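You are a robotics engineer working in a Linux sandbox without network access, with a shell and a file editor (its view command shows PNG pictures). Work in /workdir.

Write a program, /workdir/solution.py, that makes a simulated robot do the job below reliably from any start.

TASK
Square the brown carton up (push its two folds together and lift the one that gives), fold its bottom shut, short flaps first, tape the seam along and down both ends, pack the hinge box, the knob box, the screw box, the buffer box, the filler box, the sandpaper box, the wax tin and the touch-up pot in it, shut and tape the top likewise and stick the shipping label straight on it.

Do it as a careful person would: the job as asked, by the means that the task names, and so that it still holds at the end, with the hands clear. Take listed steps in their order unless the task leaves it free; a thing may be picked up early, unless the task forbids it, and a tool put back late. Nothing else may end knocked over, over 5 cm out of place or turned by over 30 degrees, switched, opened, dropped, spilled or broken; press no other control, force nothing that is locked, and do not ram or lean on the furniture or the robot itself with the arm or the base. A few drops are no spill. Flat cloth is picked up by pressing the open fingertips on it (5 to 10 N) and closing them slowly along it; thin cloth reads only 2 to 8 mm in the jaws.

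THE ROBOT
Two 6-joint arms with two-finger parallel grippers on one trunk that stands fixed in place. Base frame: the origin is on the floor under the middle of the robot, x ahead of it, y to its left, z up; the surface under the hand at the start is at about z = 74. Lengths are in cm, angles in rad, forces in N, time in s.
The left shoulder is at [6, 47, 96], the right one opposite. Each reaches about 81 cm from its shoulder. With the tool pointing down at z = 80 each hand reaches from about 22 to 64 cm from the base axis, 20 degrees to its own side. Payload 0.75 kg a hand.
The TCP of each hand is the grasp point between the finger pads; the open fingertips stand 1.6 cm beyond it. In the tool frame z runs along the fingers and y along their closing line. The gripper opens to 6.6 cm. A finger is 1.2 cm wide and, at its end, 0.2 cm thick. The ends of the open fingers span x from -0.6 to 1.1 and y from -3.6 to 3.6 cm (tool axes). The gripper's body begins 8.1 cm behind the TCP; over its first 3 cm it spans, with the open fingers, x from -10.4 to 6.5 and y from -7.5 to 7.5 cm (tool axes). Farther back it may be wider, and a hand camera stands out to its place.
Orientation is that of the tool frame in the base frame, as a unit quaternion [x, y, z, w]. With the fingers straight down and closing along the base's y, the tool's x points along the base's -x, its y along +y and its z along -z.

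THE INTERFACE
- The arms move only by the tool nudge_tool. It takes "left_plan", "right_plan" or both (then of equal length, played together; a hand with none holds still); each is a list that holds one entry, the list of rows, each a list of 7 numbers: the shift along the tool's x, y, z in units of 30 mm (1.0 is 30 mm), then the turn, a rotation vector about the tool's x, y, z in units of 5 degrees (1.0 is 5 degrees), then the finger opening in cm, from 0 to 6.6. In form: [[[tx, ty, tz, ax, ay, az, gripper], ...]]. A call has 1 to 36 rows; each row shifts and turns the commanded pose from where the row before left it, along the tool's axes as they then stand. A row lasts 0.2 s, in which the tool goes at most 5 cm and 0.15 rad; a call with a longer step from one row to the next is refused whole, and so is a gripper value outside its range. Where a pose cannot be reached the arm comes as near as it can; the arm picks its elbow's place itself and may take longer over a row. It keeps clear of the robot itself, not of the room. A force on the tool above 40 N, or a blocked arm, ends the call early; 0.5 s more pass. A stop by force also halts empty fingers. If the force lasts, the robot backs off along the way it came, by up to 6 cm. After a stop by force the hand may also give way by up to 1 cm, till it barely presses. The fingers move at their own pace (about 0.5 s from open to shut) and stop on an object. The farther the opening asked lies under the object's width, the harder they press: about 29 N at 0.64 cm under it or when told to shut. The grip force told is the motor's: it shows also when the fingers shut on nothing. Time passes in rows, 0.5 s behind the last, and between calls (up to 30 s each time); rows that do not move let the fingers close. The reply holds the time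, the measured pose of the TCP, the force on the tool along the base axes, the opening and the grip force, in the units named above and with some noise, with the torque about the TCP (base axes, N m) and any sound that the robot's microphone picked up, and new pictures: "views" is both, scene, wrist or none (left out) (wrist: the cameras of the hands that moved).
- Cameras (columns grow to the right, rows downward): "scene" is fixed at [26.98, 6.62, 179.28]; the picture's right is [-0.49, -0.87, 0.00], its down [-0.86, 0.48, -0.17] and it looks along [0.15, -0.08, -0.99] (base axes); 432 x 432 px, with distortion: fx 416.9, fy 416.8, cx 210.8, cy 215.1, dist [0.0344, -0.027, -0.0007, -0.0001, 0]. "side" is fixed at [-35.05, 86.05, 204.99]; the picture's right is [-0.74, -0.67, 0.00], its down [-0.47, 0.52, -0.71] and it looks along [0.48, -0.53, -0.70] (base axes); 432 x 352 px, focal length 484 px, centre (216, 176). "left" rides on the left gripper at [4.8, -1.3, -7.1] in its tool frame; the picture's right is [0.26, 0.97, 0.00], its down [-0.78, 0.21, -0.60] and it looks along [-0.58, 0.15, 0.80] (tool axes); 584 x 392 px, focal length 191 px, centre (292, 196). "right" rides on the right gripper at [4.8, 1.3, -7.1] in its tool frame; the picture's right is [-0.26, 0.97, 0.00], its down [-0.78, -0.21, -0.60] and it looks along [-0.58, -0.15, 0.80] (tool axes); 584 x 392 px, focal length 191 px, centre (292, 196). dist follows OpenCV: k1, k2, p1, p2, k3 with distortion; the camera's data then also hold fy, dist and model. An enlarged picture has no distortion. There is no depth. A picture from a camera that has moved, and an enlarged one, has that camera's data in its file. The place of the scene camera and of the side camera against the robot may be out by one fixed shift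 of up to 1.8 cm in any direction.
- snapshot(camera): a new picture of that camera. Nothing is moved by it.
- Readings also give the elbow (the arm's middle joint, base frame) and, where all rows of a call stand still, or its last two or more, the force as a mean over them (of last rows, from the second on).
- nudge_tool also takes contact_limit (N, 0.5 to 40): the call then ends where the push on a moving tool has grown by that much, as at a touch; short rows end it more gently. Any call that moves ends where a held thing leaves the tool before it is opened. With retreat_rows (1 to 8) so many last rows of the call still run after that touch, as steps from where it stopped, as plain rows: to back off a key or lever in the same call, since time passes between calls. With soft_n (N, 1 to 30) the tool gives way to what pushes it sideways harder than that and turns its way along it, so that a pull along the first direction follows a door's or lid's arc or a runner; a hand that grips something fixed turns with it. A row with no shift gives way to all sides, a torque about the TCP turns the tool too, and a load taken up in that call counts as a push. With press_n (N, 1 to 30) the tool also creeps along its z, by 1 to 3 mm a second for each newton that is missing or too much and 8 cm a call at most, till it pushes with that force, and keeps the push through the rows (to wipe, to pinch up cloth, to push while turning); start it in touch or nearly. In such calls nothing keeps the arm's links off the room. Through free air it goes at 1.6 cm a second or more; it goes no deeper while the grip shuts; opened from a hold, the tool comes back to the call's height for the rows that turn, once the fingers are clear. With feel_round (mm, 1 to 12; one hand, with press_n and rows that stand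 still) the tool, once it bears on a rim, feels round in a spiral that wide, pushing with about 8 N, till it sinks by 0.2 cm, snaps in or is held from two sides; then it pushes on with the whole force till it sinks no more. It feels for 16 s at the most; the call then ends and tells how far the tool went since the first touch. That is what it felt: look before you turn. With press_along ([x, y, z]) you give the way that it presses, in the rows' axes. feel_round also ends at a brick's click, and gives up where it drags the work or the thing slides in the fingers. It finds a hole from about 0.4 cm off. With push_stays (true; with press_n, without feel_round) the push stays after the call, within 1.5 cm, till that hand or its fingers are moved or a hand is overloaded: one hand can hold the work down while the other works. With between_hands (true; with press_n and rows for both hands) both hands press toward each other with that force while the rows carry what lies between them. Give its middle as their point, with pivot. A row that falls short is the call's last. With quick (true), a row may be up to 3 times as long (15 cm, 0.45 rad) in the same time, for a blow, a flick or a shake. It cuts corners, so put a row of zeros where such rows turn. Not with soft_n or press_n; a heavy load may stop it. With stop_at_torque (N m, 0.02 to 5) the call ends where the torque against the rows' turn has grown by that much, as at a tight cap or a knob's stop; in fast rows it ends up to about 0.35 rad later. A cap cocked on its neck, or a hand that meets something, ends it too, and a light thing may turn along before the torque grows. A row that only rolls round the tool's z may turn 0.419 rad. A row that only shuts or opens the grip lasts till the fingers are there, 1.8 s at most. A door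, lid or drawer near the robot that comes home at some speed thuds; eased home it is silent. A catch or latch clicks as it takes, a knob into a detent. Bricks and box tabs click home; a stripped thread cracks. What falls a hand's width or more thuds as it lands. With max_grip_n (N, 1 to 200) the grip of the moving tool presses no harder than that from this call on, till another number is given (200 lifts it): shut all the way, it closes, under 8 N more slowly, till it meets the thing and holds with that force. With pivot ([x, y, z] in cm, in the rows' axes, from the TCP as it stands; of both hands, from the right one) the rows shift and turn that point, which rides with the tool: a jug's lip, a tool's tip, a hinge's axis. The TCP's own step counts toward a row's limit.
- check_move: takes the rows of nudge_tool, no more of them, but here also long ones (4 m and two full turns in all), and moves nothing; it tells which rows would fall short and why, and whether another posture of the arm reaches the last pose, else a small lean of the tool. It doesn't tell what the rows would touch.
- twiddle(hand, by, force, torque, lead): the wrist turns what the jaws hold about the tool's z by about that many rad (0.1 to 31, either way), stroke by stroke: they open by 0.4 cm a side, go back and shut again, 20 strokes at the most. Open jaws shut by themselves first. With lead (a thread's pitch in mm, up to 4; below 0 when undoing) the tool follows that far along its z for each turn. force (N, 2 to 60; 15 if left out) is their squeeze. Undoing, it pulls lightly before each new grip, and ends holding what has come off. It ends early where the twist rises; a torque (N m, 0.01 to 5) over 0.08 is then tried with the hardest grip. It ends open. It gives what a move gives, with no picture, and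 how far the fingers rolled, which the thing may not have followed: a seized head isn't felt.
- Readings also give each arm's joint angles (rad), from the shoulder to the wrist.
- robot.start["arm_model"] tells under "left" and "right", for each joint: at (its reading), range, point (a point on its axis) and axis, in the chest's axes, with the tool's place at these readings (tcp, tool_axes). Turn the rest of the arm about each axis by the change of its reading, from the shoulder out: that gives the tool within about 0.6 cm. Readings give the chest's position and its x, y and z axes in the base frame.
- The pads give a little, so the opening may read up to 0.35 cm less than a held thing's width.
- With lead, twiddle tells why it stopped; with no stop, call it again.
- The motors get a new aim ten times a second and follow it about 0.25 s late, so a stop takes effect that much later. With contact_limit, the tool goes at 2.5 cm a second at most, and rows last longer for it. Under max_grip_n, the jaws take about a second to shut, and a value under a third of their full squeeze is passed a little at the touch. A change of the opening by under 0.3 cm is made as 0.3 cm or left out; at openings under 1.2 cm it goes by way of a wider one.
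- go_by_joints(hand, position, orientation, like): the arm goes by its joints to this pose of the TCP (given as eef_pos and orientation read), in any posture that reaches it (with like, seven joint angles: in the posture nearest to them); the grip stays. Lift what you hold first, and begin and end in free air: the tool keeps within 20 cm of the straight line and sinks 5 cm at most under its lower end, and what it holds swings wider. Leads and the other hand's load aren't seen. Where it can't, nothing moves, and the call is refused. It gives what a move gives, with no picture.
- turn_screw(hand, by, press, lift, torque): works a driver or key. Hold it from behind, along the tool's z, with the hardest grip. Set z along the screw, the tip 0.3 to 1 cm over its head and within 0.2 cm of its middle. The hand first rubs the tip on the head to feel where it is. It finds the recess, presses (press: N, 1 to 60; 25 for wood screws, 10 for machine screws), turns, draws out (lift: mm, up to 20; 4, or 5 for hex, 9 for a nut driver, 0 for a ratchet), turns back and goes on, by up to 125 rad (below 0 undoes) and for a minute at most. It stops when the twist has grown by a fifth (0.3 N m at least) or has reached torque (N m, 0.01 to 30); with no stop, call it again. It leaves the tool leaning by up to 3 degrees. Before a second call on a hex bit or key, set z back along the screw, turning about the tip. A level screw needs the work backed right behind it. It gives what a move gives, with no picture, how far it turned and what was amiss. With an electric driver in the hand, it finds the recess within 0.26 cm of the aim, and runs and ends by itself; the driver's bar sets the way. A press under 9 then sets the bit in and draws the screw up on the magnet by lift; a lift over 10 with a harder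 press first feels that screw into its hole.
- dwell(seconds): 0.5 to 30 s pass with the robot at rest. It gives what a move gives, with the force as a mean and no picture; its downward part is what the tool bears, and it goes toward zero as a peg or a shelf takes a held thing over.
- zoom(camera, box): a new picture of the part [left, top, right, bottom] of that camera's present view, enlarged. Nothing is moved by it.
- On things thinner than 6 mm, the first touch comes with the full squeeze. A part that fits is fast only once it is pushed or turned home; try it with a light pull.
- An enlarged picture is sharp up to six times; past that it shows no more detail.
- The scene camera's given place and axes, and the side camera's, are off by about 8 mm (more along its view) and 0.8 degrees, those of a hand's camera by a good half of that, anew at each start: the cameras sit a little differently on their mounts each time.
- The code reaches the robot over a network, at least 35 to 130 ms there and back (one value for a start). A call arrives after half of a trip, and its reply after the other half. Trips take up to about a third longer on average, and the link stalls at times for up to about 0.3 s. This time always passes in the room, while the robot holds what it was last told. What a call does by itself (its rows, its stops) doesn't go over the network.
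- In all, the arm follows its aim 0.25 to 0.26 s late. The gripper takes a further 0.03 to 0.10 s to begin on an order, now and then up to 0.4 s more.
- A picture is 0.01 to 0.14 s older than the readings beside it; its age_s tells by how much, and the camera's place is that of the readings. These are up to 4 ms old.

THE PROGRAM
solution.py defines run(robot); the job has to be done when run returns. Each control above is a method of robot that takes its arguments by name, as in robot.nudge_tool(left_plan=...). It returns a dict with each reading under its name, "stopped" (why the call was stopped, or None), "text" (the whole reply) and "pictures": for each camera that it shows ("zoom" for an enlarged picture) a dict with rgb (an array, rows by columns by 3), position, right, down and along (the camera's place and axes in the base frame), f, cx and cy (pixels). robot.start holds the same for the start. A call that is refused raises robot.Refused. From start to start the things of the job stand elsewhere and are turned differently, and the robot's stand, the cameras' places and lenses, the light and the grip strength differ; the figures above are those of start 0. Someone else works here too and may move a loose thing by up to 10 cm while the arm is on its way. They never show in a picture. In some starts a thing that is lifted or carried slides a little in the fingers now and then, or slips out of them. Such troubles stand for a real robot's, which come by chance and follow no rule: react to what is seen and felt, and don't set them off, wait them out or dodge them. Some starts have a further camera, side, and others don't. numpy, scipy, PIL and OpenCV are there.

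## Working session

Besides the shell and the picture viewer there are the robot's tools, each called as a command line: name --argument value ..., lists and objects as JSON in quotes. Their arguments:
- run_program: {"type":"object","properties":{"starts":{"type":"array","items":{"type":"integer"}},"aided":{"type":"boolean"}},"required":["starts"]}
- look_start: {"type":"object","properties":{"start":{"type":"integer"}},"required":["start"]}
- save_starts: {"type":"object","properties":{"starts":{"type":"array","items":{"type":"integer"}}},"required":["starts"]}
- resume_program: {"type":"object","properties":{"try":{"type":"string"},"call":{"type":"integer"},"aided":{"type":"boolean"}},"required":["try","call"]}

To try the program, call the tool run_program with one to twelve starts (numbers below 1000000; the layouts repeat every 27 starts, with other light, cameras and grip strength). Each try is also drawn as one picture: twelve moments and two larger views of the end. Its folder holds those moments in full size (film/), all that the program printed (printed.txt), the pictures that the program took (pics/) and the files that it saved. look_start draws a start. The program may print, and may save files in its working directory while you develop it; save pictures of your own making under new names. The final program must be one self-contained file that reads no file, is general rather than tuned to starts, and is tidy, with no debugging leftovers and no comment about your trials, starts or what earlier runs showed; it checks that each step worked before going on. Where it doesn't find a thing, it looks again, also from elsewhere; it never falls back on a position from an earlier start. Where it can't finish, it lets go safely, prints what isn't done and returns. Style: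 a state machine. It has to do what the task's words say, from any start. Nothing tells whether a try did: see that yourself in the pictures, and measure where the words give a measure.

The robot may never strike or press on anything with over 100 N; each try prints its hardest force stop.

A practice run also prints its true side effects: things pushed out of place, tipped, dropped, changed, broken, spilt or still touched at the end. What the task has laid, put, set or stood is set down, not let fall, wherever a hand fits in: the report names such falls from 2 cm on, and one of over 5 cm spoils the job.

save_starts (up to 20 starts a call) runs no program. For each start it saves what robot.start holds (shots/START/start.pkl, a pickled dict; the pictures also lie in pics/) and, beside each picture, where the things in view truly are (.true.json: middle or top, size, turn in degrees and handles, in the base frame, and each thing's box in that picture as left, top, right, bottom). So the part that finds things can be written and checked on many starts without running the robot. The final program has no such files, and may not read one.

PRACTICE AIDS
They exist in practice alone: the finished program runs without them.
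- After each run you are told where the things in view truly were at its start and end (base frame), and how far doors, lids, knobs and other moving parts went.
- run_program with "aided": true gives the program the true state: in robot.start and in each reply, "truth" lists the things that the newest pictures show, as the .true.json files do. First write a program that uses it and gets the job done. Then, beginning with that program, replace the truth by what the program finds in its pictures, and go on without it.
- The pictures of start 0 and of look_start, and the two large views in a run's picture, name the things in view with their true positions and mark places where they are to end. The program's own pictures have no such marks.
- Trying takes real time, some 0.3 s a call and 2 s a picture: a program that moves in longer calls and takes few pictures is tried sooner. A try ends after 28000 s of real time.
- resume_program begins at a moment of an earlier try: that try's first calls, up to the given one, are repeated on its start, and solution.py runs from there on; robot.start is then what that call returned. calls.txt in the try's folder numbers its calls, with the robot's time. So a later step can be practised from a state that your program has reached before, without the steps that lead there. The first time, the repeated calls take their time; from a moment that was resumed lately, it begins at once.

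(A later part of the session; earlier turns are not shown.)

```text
  PLAN plan_setting_aside wax tin 7.05 ('left', 18, 45) [51. 4.] -> [43.5 17.5] 0.8s
STATE pack 429 t 761
  PLAN plan_packing knob box -9.02 ('left', -42, 90) (-1, 11, -14) 1.1s
  PLAN plan_packing buffer box -inf None None 0.0s
  PLAN plan_packing wax tin -10.83 ('left', 48, 30) (1, 11, 8) 1.2s
  PLAN plan_setting_aside knob box 7.50 ('left', 0, 0) [30. 58.] -> [30. 58.] 0.8s
  PLAN plan_setting_aside buffer box -inf None [64. -8.] -> None 0.1s
  PLAN plan_setting_aside wax tin 7.05 ('left', 18, 45) [51. 4.] -> [43.5 17.5] 0.9s
STATE pack 437 t 771
  PLAN plan_packing knob box -9.02 ('left', -42, 90) (-1, 11, -14) 1.1s
  PLAN plan_packing buffer box -inf None None 0.1s
  PLAN plan_packing wax tin -10.83 ('left', 48, 30) (1, 11, 8) 1.2s
  PLAN plan_setting_aside knob box 7.50 ('left', 0, 0) [30. 58.] -> [30. 58.] 0.8s
  PLAN plan_setting_aside buffer box -inf None [64. -8.] -> None 0.1s
  PLAN plan_setting_aside wax tin 7.05 ('left', 18, 45) [51. 4.] -> [43.5 17.5] 0.9s
STATE pack 445 t 782
  PLAN plan_packing knob box -9.02 ('left', -42, 90) (-1, 11, -14) 1.2s
  PLAN plan_packing buffer box -inf None None 0.1s
  PLAN plan_packing wax tin -10.83 ('left', 48, 30) (1, 11, 8) 1.2s
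  PLAN plan_setting_aside knob box 7.50 ('left', 0, 0) [30. 58.] -> [30. 58.] 0.9s
  PLAN plan_setting_aside buffer box -inf None [64. -8.] -> None 0.1s
  PLAN plan_setting_aside wax tin 7.05 ('left', 18, 45) [51. 4.] -> [43.5 17.5] 0.9s
STATE pack 453 t 792
  PLAN plan_packing knob box -9.02 ('left', -42, 90) (-1, 11, -14) 1.1s
  PLAN plan_packing buffer box -inf None None 0.0s
  PLAN plan_packing wax tin -10.83 ('left', 48, 30) (1, 11, 8) 1.1s
  PLAN plan_setting_aside knob box 7.50 ('left', 0, 0) [30. 58.] -> [30. 58.] 0.8s
  PLAN plan_setting_aside buffer box -inf None [64. -8.] -> None 0.1s
  PLAN plan_setting_aside wax tin 7.05 ('left', 18, 45) [51. 4.] -> [43.5 17.5] 0.8s
STATE pack 461 t 803
  PLAN plan_packing knob box -9.02 ('left', -42, 90) (-1, 11, -14) 1.1s
  PLAN plan_packing buffer box -inf None None 0.0s
  PLAN plan_packing wax tin -10.83 ('left', 48, 30) (1, 11, 8) 1.1s
  PLAN plan_setting_aside knob box 7.50 ('left', 0, 0) [30. 58.] -> [30. 58.] 0.8s
  PLAN plan_setting_aside buffer box -inf None [64. -8.] -> None 0.1s
  PLAN plan_setting_aside wax tin 7.05 ('left', 18, 45) [51. 4.] -> [43.5 17.5] 0.9s
STATE pack 469 t 813
  PLAN plan_packing knob box -9.02 ('left', -42, 90) (-1, 11, -14) 1.1s
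  PLAN plan_packing buffer box -inf None None 0.0s
  PLAN plan_packing wax tin -10.83 ('left', 48, 30) (1, 11, 8) 1.2s
  PLAN plan_setting_aside knob box 7.50 ('left', 0, 0) [30. 58.] -> [30. 58.] 0.8s
  PLAN plan_setting_aside buffer box -inf None [64. -8.] -> None 0.1s
  PLAN plan_setting_aside wax tin 7.05 ('left', 18, 45) [51. 4.] -> [43.5 17.5] 0.9s
STATE pack 477 t 823
  PLAN plan_packing knob box -9.02 ('left', -42, 90) (-1, 11, -14) 1.1s
  PLAN plan_packing buffer box -inf None None 0.0s
  PLAN plan_packing wax tin -10.83 ('left', 48, 30) (1, 11, 8) 1.1s
  PLAN plan_setting_aside knob box 7.50 ('left', 0, 0) [30. 58.] -> [30. 58.] 0.8s
  PLAN plan_setting_aside buffer box -inf None [64. -8.] -> None 0.1s
  PLAN plan_setting_aside wax tin 7.05 ('left', 18, 45) [51. 4.] -> [43.5 17.5] 0.8s
STATE pack 485 t 834
  PLAN plan_packing knob box -9.02 ('left', -42, 90) (-1, 11, -14) 1.1s
  PLAN plan_packing buffer box -inf None None 0.1s
  PLAN plan_packing wax tin -10.83 ('left', 48, 30) (1, 11, 8) 1.1s
  PLAN plan_setting_aside knob box 7.50 ('left', 0, 0) [30. 58.] -> [30. 58.] 0.8s
  PLAN plan_setting_aside buffer box -inf None [64. -8.] -> None 0.1s
  PLAN plan_setting_aside wax tin 7.05 ('left', 18, 45) [51. 4.] -> [43.5 17.5] 0.8s
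STATE pack 493 t 844
  PLAN plan_packing knob box -9.02 ('left', -42, 90) (-1, 11, -14) 1.0s
  PLAN plan_packing buffer box -inf None None 0.1s
  PLAN plan_packing wax tin -10.83 ('left', 48, 30) (1, 11, 8) 1.1s
  PLAN plan_setting_aside knob box 7.50 ('left', 0, 0) [30. 58.] -> [30. 58.] 0.8s
  PLAN plan_setting_aside buffer box -inf None [64. -8.] -> None 0.1s
  PLAN plan_setting_aside wax tin 7.05 ('left', 18, 45) [51. 4.] -> [43.5 17.5] 0.8s
STATE pack 501 t 855
  PLAN plan_packing knob box -9.02 ('left', -42, 90) (-1, 11, -14) 1.0s
  PLAN plan_packing buffer box -inf None None 0.0s
  PLAN plan_packing wax tin -10.83 ('left', 48, 30) (1, 11, 8) 1.1s
  PLAN plan_setting_aside knob box 7.50 ('left', 0, 0) [30. 58.] -> [30. 58.] 0.8s
  PLAN plan_setting_aside buffer box -inf None [64. -8.] -> None 0.1s
  PLAN plan_setting_aside wax tin 7.05 ('left', 18, 45) [51. 4.] -> [43.5 17.5] 0.8s
STATE pack 509 t 865
  PLAN plan_packing knob box -9.02 ('left', -42, 90) (-1, 11, -14) 1.0s
  PLAN plan_packing buffer box -inf None None 0.0s
  PLAN plan_packing wax tin -10.83 ('left', 48, 30) (1, 11, 8) 1.0s
  PLAN plan_setting_aside knob box 7.50 ('left', 0, 0) [30. 58.] -> [30. 58.] 0.7s
  PLAN plan_setting_aside buffer box -inf None [64. -8.] -> None 0.1s
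  PLAN plan_setting_aside wax tin 7.05 ('left', 18, 45) [51. 4.] -> [43.5 17.5] 0.8s
STATE pack 517 t 875
  PLAN plan_packing knob box -9.02 ('left', -42, 90) (-1, 11, -14) 1.0s
  PLAN plan_packing buffer box -inf None None 0.0s
  PLAN plan_packing wax tin -10.83 ('left', 48, 30) (1, 11, 8) 1.1s
  PLAN plan_setting_aside knob box 7.50 ('left', 0, 0) [30. 58.] -> [30. 58.] 0.8s
  PLAN plan_setting_aside buffer box -inf None [64. -8.] -> None 0.1s
  PLAN plan_setting_aside wax tin 7.05 ('left', 18, 45) [51. 4.] -> [43.5 17.5] 0.8s
STATE pack 525 t 886
  PLAN plan_packing knob box -9.02 ('left', -42, 90) (-1, 11, -14) 1.0s
  PLAN plan_packing buffer box -inf None None 0.0s
  PLAN plan_packing wax tin -10.83 ('left', 48, 30) (1, 11, 8) 1.1s
  PLAN plan_setting_aside knob box 7.50 ('left', 0, 0) [30. 58.] -> [30. 58.] 0.8s
  PLAN plan_setting_aside buffer box -inf None [64. -8.] -> None 0.1s
  PLAN plan_setting_aside wax tin 7.05 ('left', 18, 45) [51. 4.] -> [43.5 17.5] 0.8s
END pack 533 t 896 ['packing', 'shutting the top', 'taping the top', 'labelling']
real	3m7.949s
user	5m23.972s
sys	0m0.184s
```

```bash
cd /workdir; ls; wc -l src/*; cat mk.sh; cat src/a_base.py
```

```text
__pycache__
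ba.py
cal.py
dry.py
exp
extra.pkl
geo.py
h1.py
lag.py
lag2.py
lag3.py
lay.py
lg.py
mk.sh
pics
rect.py
res.py
runs
shots
solution.py
src
start0
t_cal.py
t_vis.py
tools.py
v
   389 src/a_base.py
   120 src/b_shapes.py
   422 src/c_vision.py
   465 src/d_plan.py
   193 src/dev.py
   631 src/e_job.py
    38 src/kin.py
    31 src/x0.py
  2289 total
#!/bin/bash
cat src/[a-e]_*.py src/dev.py "$@" > solution.py; python3 -m py_compile solution.py
"""Square up, tape, pack, seal and label the brown carton. Lengths in cm, base frame."""
import re
from collections import Counter
from functools import lru_cache
from itertools import product

import cv2
import numpy as np
from scipy import ndimage
from scipy.spatial import cKDTree
from scipy.spatial.transform import Rotation

LEFT, RIGHT = "left", "right"
SIDE = {LEFT: -1, RIGHT: 1}
TABLE = 74.0
TIP = 1.6
OPEN = 6.6


class Trouble(Exception):
    """A step that could not be done or did not work."""


# ---------------------------------------------------------------- geometry

def vec(*values):
    return np.array(values, float)


EX, EY, EZ = np.eye(3)


def unit(v):
    return np.asarray(v, float) / np.linalg.norm(v)


def turn(axis, degrees):
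    return cv2.Rodrigues(unit(axis) * np.radians(degrees))[0]


def rx(degrees):
    c, s = np.cos(np.radians(degrees)), np.sin(np.radians(degrees))
    return np.array([[1, 0, 0], [0, c, -s], [0, s, c]])


def ry(degrees):
    c, s = np.cos(np.radians(degrees)), np.sin(np.radians(degrees))
    return np.array([[c, 0, s], [0, 1, 0], [-s, 0, c]])


def rz(degrees):
    c, s = np.cos(np.radians(degrees)), np.sin(np.radians(degrees))
    return np.array([[c, -s, 0], [s, c, 0], [0, 0, 1]])


def sind(degrees):
    return np.sin(np.radians(degrees))


def cosd(degrees):
    return np.cos(np.radians(degrees))


def heading(v):
    return np.degrees(np.arctan2(v[1], v[0]))


def wrap(degrees, period=360):
    return (degrees + period / 2) % period - period / 2


def ramp(value, start, end):
    return np.clip((value - start) / (end - start), 0, 1)


def rotvec(R):
    return Rotation.from_matrix(R).as_rotvec()


def from_rotvec(v):
    return cv2.Rodrigues(np.array(v, float))[0]


def axes(z, x):
    """The rotation with this z axis whose x axis is nearest to x."""
    z = unit(z)
    x = unit(np.asarray(x, float) - z * np.dot(x, z))
    return np.c_[x, np.cross(z, x), z]


DOWN = axes(-EZ, -EX)


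class Pose:
    def __init__(self, p=(0, 0, 0), R=np.eye(3)):
        self.p, self.R = np.array(p, float), np.array(R, float)

    def __matmul__(self, other):
        if isinstance(other, Pose):
            return Pose(self.p + self.R @ other.p, self.R @ other.R)
        return np.asarray(other, float) @ self.R.T + self.p

    def __add__(self, shift):
        return Pose(self.p + shift, self.R)

    def inv(self):
        return Pose(-self.R.T @ self.p, self.R.T)

    def ahead(self, cm):
        return self + self.R[:, 2] * cm

    def toward(self, other, part):
        return Pose(self.p + (other.p - self.p) * part, self.R @ from_rotvec(rotvec(self.R.T @ other.R) * part))

    def gap(self, other):
        """Distance in cm and angle in degrees to the other pose."""
        cosine = np.clip((np.trace(self.R.T @ other.R) - 1) / 2, -1, 1)
        return np.linalg.norm(self.p - other.p), np.degrees(np.arccos(cosine))


def tip_at(point, R):
    """The tool pose that has its fingertips at the point."""
    return Pose(point, R).ahead(-TIP)


def on_table(x, y, yaw):
    return Pose((x, y, TABLE), rz(yaw))


# ---------------------------------------------------------------- kinematics (joint angles in degrees)

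UPPER_ARM = vec(6, 0, 30)
FOREARM, HAND = 30.0, 20.0
JOINT_LOW = vec(-175, -104, 2, -175, -105, -175)
JOINT_HIGH = vec(175, 70, 178, 175, 126, 175)
FLANGE = np.array([[0, 0, 1], [0, 1, 0], [-1, 0, 0.0]])


def shoulder(hand):
    return vec(6, -47 * SIDE[hand], 96)


def chain(hand, q):
    """Elbow, wrist and tool pose at these joint angles."""
    s = SIDE[hand]
    upper = rz(s * q[0]) @ ry(q[1])
    fore = upper @ ry(q[2] - 90)
    elbow = shoulder(hand) + upper @ UPPER_ARM
    wrist = elbow + fore[:, 0] * FOREARM
    last = fore @ rx(s * q[3]) @ ry(q[4]) @ rx(s * q[5])
    return elbow, wrist, Pose(wrist + last[:, 0] * HAND, last @ FLANGE)


def forward(hand, q):
    return chain(hand, q)[2]


def postures(hand, pose):
    """Both wrist postures for a tool pose, and how many cm of stretch the arm has to spare."""
    s = SIDE[hand]
    w = pose.p - pose.R[:, 2] * HAND - shoulder(hand)
    d, upper = np.linalg.norm(w), np.linalg.norm(UPPER_ARM)
    bend = np.arctan2(UPPER_ARM[0], UPPER_ARM[2])
    lift = np.arccos(np.clip((upper ** 2 + d * d - FOREARM ** 2) / (2 * upper * d), -1, 1))
    fold = np.arccos(np.clip((d * d - upper ** 2 - FOREARM ** 2) / (2 * upper * FOREARM), -1, 1))
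    arm = np.degrees([s * np.arctan2(w[1], w[0]), np.arctan2(np.hypot(w[0], w[1]), w[2]) - lift - bend, fold + bend])
    M = (rz(s * arm[0]) @ ry(arm[1] + arm[2] - 90)).T @ pose.R @ FLANGE.T
    found = [np.r_[arm, np.degrees([s * np.arctan2(f * M[1, 0], -f * M[2, 0]), f * np.arccos(np.clip(M[0, 0], -1, 1)),
                                    s * np.arctan2(f * M[0, 1], f * M[0, 2])])] for f in (1, -1)]
    return found, upper + FOREARM - d


def inverse(hand, pose, near):
    """The joint angles for a tool pose that continue from `near`."""
    found = [near + wrap(q - near) for q in postures(hand, pose)[0]]
    return min(found, key=lambda q: np.abs(q - near).sum())


def slack(q):
    """Degrees left to the nearest joint limit, the stretched elbow counting as one."""
    return min((q - JOINT_LOW).min(), (JOINT_HIGH - q).min(), q[2] - 28)


def sag_and_friction(hand, q):
    """By how many degrees gravity pulls the joints off their command and friction holds them back."""
    elbow, wrist, tool = chain(hand, q)
    outward = rz(SIDE[hand] * q[0])[:, 0]
    load = (0.5 * elbow + 0.6 * wrist + 0.3 * tool.p - 1.4 * shoulder(hand)) @ outward / 50
    return vec(0, 1.16 * load - 0.4, 0, 0, 0.1, 0), vec(0.15, 0.33 + 0.79 * abs(load), 0.55, 0.3, 0.3, 0.3)


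# ---------------------------------------------------------------- motion

class Arm:
    """One arm: its calibration, where it is and what it has been told."""

    def __init__(self, hand, reading):
        self.hand = hand
        self.offsets = np.zeros(6)
        self.play = np.zeros(6)
        self.mount = Pose()
        self.load = None
        self.gain = np.ones(3)
        self.way = np.zeros(6)
        self.bias = np.zeros(6)
        self.traits = np.tile(vec(0, 1), (6, 1))
        self.doubt = np.tile(np.diag([0.2, 0.3]) ** 2, (6, 1, 1))
        self.read(reading)
        self.grip = min(OPEN, self.opening)
        self.command = self.reported
        self.aim = self.joints.copy()

    def read(self, reading):
        name = self.hand + "_"
        self.joints = np.degrees(np.array(reading[name + "joint angles"])[[0, 1, 3, 4, 5, 6]])
        self.reported = Pose(reading[name + "eef_pos"], Rotation.from_quat(reading[name + "orientation"]).as_matrix())
        self.opening = reading[name + "opening"]
        self.force = np.array(reading[name + "force"])

    @property
    def q(self):
        return self.joints + self.offsets

    @property
    def pose(self):
        """Where the tool truly is."""
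        return forward(self.hand, self.q)

    @property
    def goal(self):
        """Where the tool was last sent."""
        return forward(self.hand, self.aim + self.offsets)

    @property
    def tip(self):
        return self.pose.ahead(TIP).p

    def lag(self, q):
        """How far the joints rest from their command, given the way they last moved."""
        sag, friction = sag_and_friction(self.hand, q)
        return sag + self.traits[:, 0] - self.way * friction * self.traits[:, 1]

    def learn(self):
        """After a move through free air: refines each joint's sag and friction."""
        friction = sag_and_friction(self.hand, self.joints)[1]
        for j, miss in enumerate(self.joints - self.aim + self.bias):
            if abs(self.way[j]) == 1 and abs(miss) < 1.3:
                row = vec(1, -self.way[j] * friction[j])
                gain = self.doubt[j] @ row / (row @ self.doubt[j] @ row + 0.25 ** 2)
                self.traits[j] += gain * miss
                self.doubt[j] += np.diag([0.04, 0.02]) ** 2 - np.outer(gain, row @ self.doubt[j])

    def resting_command(self):
        """The command under which the arm would rest where it is."""
        return forward(self.hand, self.joints - self.lag(self.joints))

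    def commands(self, path):
        """Tool commands that lead the joints along a path of true joint angles, in spite of friction."""
        poses = []
        for q in path:
            q = q - self.offsets
            self.way = np.clip(self.way + (q - self.aim) / 0.15, -1, 1)
            self.bias *= np.exp(-np.abs(q - self.aim).max() / 25)
            self.aim = q
            poses.append(forward(self.hand, q - self.lag(q) - self.bias))
        return poses


class Motion:
    """Moves one or both hands along paths of true tool poses."""

    def __init__(self, robot):
        self.robot = robot
        self.reply = robot.start
        self.heard = Counter()
        self.arms = {hand: Arm(hand, robot.start) for hand in SIDE}

    def take(self, reply):
        self.reply = reply
        self.heard.update(re.findall(r"\w+", " ".join(re.findall(r"heard:(.*)", reply["text"]))))
        for arm in self.arms.values():
            arm.read(reply)
        return reply

    def play(self, commands, **options):
        """Sends tool commands row by row; returns why the robot stopped, or None."""
        rows = {hand: [] for hand in commands}
        ends = {hand: [self.arms[hand].command] for hand in commands}
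        for step in zip(*commands.values()):
            gaps = [ends[hand][-1].gap(pose) for hand, pose in zip(commands, step)]
            parts = int(max(max(cm / 4.8, angle / 8.3) for cm, angle in gaps)) + 1
            for hand, pose in zip(commands, step):
                first = ends[hand][-1]
                for k in range(1, parts + 1):
                    ends[hand].append(first.toward(pose, k / parts))
                    change = ends[hand][-2].inv() @ ends[hand][-1]
                    rows[hand].append([*(change.p / 3), *(np.degrees(rotvec(change.R)) / 5), self.arms[hand].grip])
        count = len(next(iter(rows.values())))
        size = -(-count // -(-count // 36))
        for first in range(0, count, size):
            plans = {hand + "_plan": [np.array(rows[hand][first:first + size]).tolist()] for hand in rows}
            reply = self.take(self.robot.nudge_tool(**plans, **options))
            short = re.search(r".*out of reach.*", reply["text"])
            stopped = reply["stopped"] or short and short.group()
            if stopped:
                self.resume(stopped, {hand: poses[first:first + size + 1] for hand, poses in ends.items()})
                return stopped
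        for hand in commands:
            self.arms[hand].command = ends[hand][-1]
        return None

    def resume(self, why, ends):
        """Finds where the commands stand after a stop."""
        row = re.search(r"row (\d+)", why)
        for hand, poses in ends.items():
            arm = self.arms[hand]
            k = min(int(row.group(1)), len(poses) - 1) if row else 0
            arm.command = arm.reported
            if "out of reach" in why:
                arm.command = arm.resting_command() if hand + " hand out of reach" in self.reply["text"] else poses[k]
            elif row and "row's line" in why:
                way = poses[k].p - poses[k - 1].p
                arm.command = poses[k]
                if np.linalg.norm(way) > 0.02:
                    arm.command = poses[k] + unit(way) * (unit(way) @ (arm.reported.p - poses[k].p))
            arm.aim = arm.joints.copy()

    def trace(self, paths, free=True, **options):
        """Follows paths of true joint angles, one row for each entry; `free` if nothing pushes back."""
        joints = np.stack([np.vstack([self.arms[hand].aim + self.arms[hand].offsets, path])
                           for hand, path in paths.items()])
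        parts = np.ceil(np.abs(np.diff(joints, axis=1)).max(axis=(0, 2)) / 11 + 1e-6).astype(int)
        stopped = self.play({hand: self.arms[hand].commands(
            [q for a, b, n in zip(path, path[1:], parts) for q in np.linspace(a, b, n + 1)[1:]])
            for hand, path in zip(paths, joints)}, **options)
        if free and not stopped:
            for hand in paths:
                self.arms[hand].learn()
        return stopped

    def move(self, speed=3.0, spin=7.0, **options):
        """Goes straight through the tool poses given as left= and right=, at `speed` cm a row."""
        legs = {hand: options.pop(hand) for hand in SIDE if hand in options}
        legs = {hand: [self.arms[hand].goal] + ([way] if isinstance(way, Pose) else list(way))
                for hand, way in legs.items()}
        paths = {hand: [self.arms[hand].aim + self.arms[hand].offsets] for hand in legs}
        for k in range(max(map(len, legs.values())) - 1):
            pairs = {hand: (way[min(k, len(way) - 1)], way[min(k + 1, len(way) - 1)]) for hand, way in legs.items()}
            gaps = [a.gap(b) for a, b in pairs.values()]
            count = max(1, int(np.ceil(max(max(cm / speed, angle / spin) for cm, angle in gaps) - 1e-3)))
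            for hand, (a, b) in pairs.items():
                for i in range(1, count + 1):
                    paths[hand].append(inverse(hand, a.toward(b, i / count), paths[hand][-1]))
        return self.trace({hand: path[1:] for hand, path in paths.items()}, **options)

    def swing(self, **options):
        """Goes by the joints to the true joint angles given as left= and right=."""
        goals = {hand: options.pop(hand) for hand in SIDE if hand in options}
        starts = {hand: self.arms[hand].aim + self.arms[hand].offsets for hand in goals}
        count = max(int(np.max(np.abs(goals[hand] - starts[hand]) / vec(4, 4, 5, 7, 7, 8))) + 1 for hand in goals)
        return self.trace({hand: np.linspace(starts[hand], goals[hand], count + 1)[1:] for hand in goals}, **options)

    def settle(self, *hands, within=0.25, tries=3):
        """In free air: takes out what is left between each tool and its goal."""
        for _ in range(tries):
            commands = {}
            for hand in hands:
                arm = self.arms[hand]
                cm, angle = arm.pose.gap(arm.goal)
                error = arm.joints - arm.aim
                if cm > 1.5 or angle > 3:
                    arm.command = arm.resting_command()
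                    arm.bias = np.zeros(6)
                elif cm > within or angle > 5 * within:
                    arm.bias = np.clip(arm.bias + 0.8 * error, -2, 2)
                else:
                    continue
                arm.way = np.where(np.abs(error) > 0.3, -0.8 * np.sign(error), arm.way)
                commands[hand] = arm.commands([arm.aim + arm.offsets] * 2)
            if not commands:
                return
            self.play(commands)

    def jaws(self, rows=3, **options):
        """Sets the finger openings given as left= and right=."""
        hands = [hand for hand in SIDE if hand in options]
        for hand in hands:
            self.arms[hand].grip = options.pop(hand)
        return self.play({hand: [self.arms[hand].command] * rows for hand in hands}, **options)
```

```bash
cd /workdir; cat src/b_shapes.py; cat dry.py
```

```text
# ---------------------------------------------------------------- shapes

LONG, WIDE, HIGH, FLAP = 12.15, 8.65, 5.05, 8.5
LABEL_LONG, LABEL_WIDE, FEEDER_HIGH = 5.7, 3.8, 7.5


class Block:
    """An upright or tilted box, for keeping clear of it."""

    def __init__(self, name, pose, half):
        self.name, self.pose, self.half = name, pose, np.array(half, float)
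        self.low, self.high = pose.p - abs(pose.R) @ self.half, pose.p + abs(pose.R) @ self.half

    @classmethod
    def around(cls, name, pose, points):
        low, high = points.min(axis=0), points.max(axis=0)
        return cls(name, pose @ Pose((low + high) / 2), (high - low) / 2)

    def distance(self, points):
        out = np.abs((points - self.pose.p) @ self.pose.R) - self.half
        return np.linalg.norm(np.maximum(out, 0), axis=-1) + np.minimum(out.max(axis=-1), 0)


def lofted(*sections):
    """Points on the skin of a body given by cross-sections (z, x low, x high, y low, y high)."""
    sections = np.array(sections, float)
    points = []
    for a, b in zip(sections, sections[1:]):
        for z, x0, x1, y0, y1 in np.linspace(a, b, int(np.abs(b - a).max() / 1.2) + 2):
            points += [(x, y, z) for x in np.linspace(x0, x1, int((x1 - x0) / 1.3) + 2)
                       for y in np.linspace(y0, y1, int((y1 - y0) / 1.3) + 2)
                       if x in (x0, x1) or y in (y0, y1) or z == sections[0, 0]]
    return np.unique(np.round(points, 2), axis=0)


FINGER = lofted((TIP, -0.4, 0.9, 0, 0.15), (-4, -2.4, 2.6, 0.45, 2.4), (-5.5, -2.9, 2.9, 0.55, 2.6), (-7.5, -2, 2, 0.7, 2.6))
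BODY = {"rail": lofted((-7.5, -2, 2, -7.6, 7.6), (-10.3, -2.4, 2.4, -7.6, 7.6)),
        "wrist": lofted((-8.8, -3.9, 3.2, -2.2, 2.2), (-13.6, -3.9, 3, -2.5, 2.5), (-22, -3, 3, -3, 3)),
        "housing": lofted((-9.7, -10.4, -10, -2.3, 2.3), (-11.4, -11.4, -4, -2.3, 2.3),
                          (-12.3, -11.8, -4, -2.3, 2.3), (-14.2, -8.2, -4, -2.3, 2.3)),
        "camera": lofted((-7, 3, 6.1, -2.4, 2.4), (-9.2, 3, 6.1, -2.4, 2.4))}


def fingers(opening):
    one = FINGER + EY * opening / 2
    return np.vstack([one, one * vec(1, -1, 1)])


@lru_cache
def hull(opening):
    """Points on the whole hand."""
    return np.vstack([fingers(opening), *BODY.values()])


def corners(low, high):
    return np.array([(x, y, z) for x in (low[0], high[0]) for y in (low[1], high[1]) for z in (low[2], high[2])], float)


def drum(centre, radius, low, high):
    return np.array([centre + radius * rz(a)[:, 0] + z * EZ for a in range(0, 360, 20) for z in (low, high)])


def flap_pose(top, end, side, degrees):
    """Frame on the hinge of the flap at an end or a side (-1 or 1): z along the flap, x out of its outer face."""
    hinge = Pose(vec(side * WIDE, end * LONG, 0.3 * abs(side)), rz(heading((side, end))))
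    return top @ hinge @ Pose(R=ry(-degrees))


LYING, BOTTOM_UP, UPRIGHT = "lying", "bottom up", "upright"


class Carton:
    """The opened carton. `top` lies in the mouth that is worked on, z out of it, y along the seam, square to
    the long wall at +x. `flaps` are the angles at that mouth: the short ones at -y and +y, the long at -x and +x."""

    def __init__(self, stance, x, y, yaw, shear=0.0, *flaps):
        self.stance, self.shear, self.flaps = stance, shear, tuple(flaps or (0, 0, 0, 0))
        self.values = vec(x, y, yaw, shear, *self.flaps)
        self.depth = 2 * HIGH + FLAP * (stance != UPRIGHT)
        self.foot = on_table(x, y, yaw)
        self.top = self.foot + EZ * (self.depth + 0.1 * (stance == UPRIGHT))
        if stance == LYING:
            self.top = self.foot @ Pose((-HIGH, 0, WIDE * (2 * cosd(shear) - 1)), ry(-90))

    def folded(self, *flaps):
        return Carton(self.stance, *self.values[:4], *flaps)

    def panels(self):
        """The corners of the four walls and the four flaps."""
        back = np.array([(WIDE, -LONG, 0), (WIDE, LONG, 0)])
        front = back + 2 * WIDE * vec(-cosd(self.shear), sind(self.shear), 0)
        edges = np.array([(front[0], back[0]), (back[1], front[1]), (front[1], front[0]), back])
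        along = edges[:, 1] - edges[:, 0]
        inward = np.cross(EZ, along) / np.linalg.norm(along, axis=1, keepdims=True)
        angles = np.array(self.flaps)[:, None]
        hinges = edges + 0.3 * EZ * vec(0, 0, 1, 1)[:, None, None]
        tips = hinges + FLAP * (inward * sind(angles) + EZ * cosd(angles))[:, None]
        walls = np.concatenate([edges, edges - EZ * self.depth], axis=1)
        return self.top @ np.concatenate([walls, np.concatenate([hinges, tips], axis=1)])

    def shapes(self):
        panels = self.panels()
        return [*panels, *([panels[:2, 2:].reshape(-1, 3)] if self.stance == UPRIGHT else [])]

    def blocks(self):
        return [Block("carton", Pose((b + c) / 2, axes(c - a, b - a)),
                      (np.linalg.norm(b - a) / 2, 0.15, np.linalg.norm(c - a) / 2)) for a, b, c, _ in self.panels()]

    def points(self):
        u, v = np.mgrid[0:1:9j, 0:1:7j].reshape(2, -1, 1)
        return np.vstack([a + u * (b - a) + v * (c - a) for a, b, c, _ in self.panels()])


ROLLER = vec(14.1, -5.15, 0)
ROLL, ROLL_RADIUS = vec(3.85, 0.7, 0), 5.3
GUN_HIGH = 2.9
GUN = np.vstack([drum(ROLL, ROLL_RADIUS, -2.9, 2.5), drum(ROLL, ROLL_RADIUS, -1, 1), drum(ROLLER, 1.2, -2.6, 2.6),
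                 [vec(x, -1.7 + y, z) for x in np.arange(-15, -1.5, 1.2) for y in (-1.1, 1.1) for z in (-1.7, 1.7)]])
import os,sys,runpy,pickle,subprocess
if sys.argv[1]=='one':
    k=sys.argv[2]; os.environ['DRY']=k
    class R:
        start=pickle.load(open('/workdir/shots/%s/start.pkl'%k,'rb'))
        class Refused(Exception): pass
        def __getattr__(s,n): return lambda **k: {}
    os.makedirs('/tmp/dry/'+k,exist_ok=True); os.chdir('/tmp/dry/'+k)
    runpy.run_path('/workdir/solution.py')['run'](R())
else:
    from concurrent.futures import ThreadPoolExecutor
    ks=range(27) if sys.argv[1]=='all' else sys.argv[1].split(',')
    list(ThreadPoolExecutor(2).map(lambda k:subprocess.run([sys.executable,'/workdir/dry.py','one',str(k)],env=dict(os.environ,OMP_NUM_THREADS='1',OPENBLAS_NUM_THREADS='1')),ks))
```

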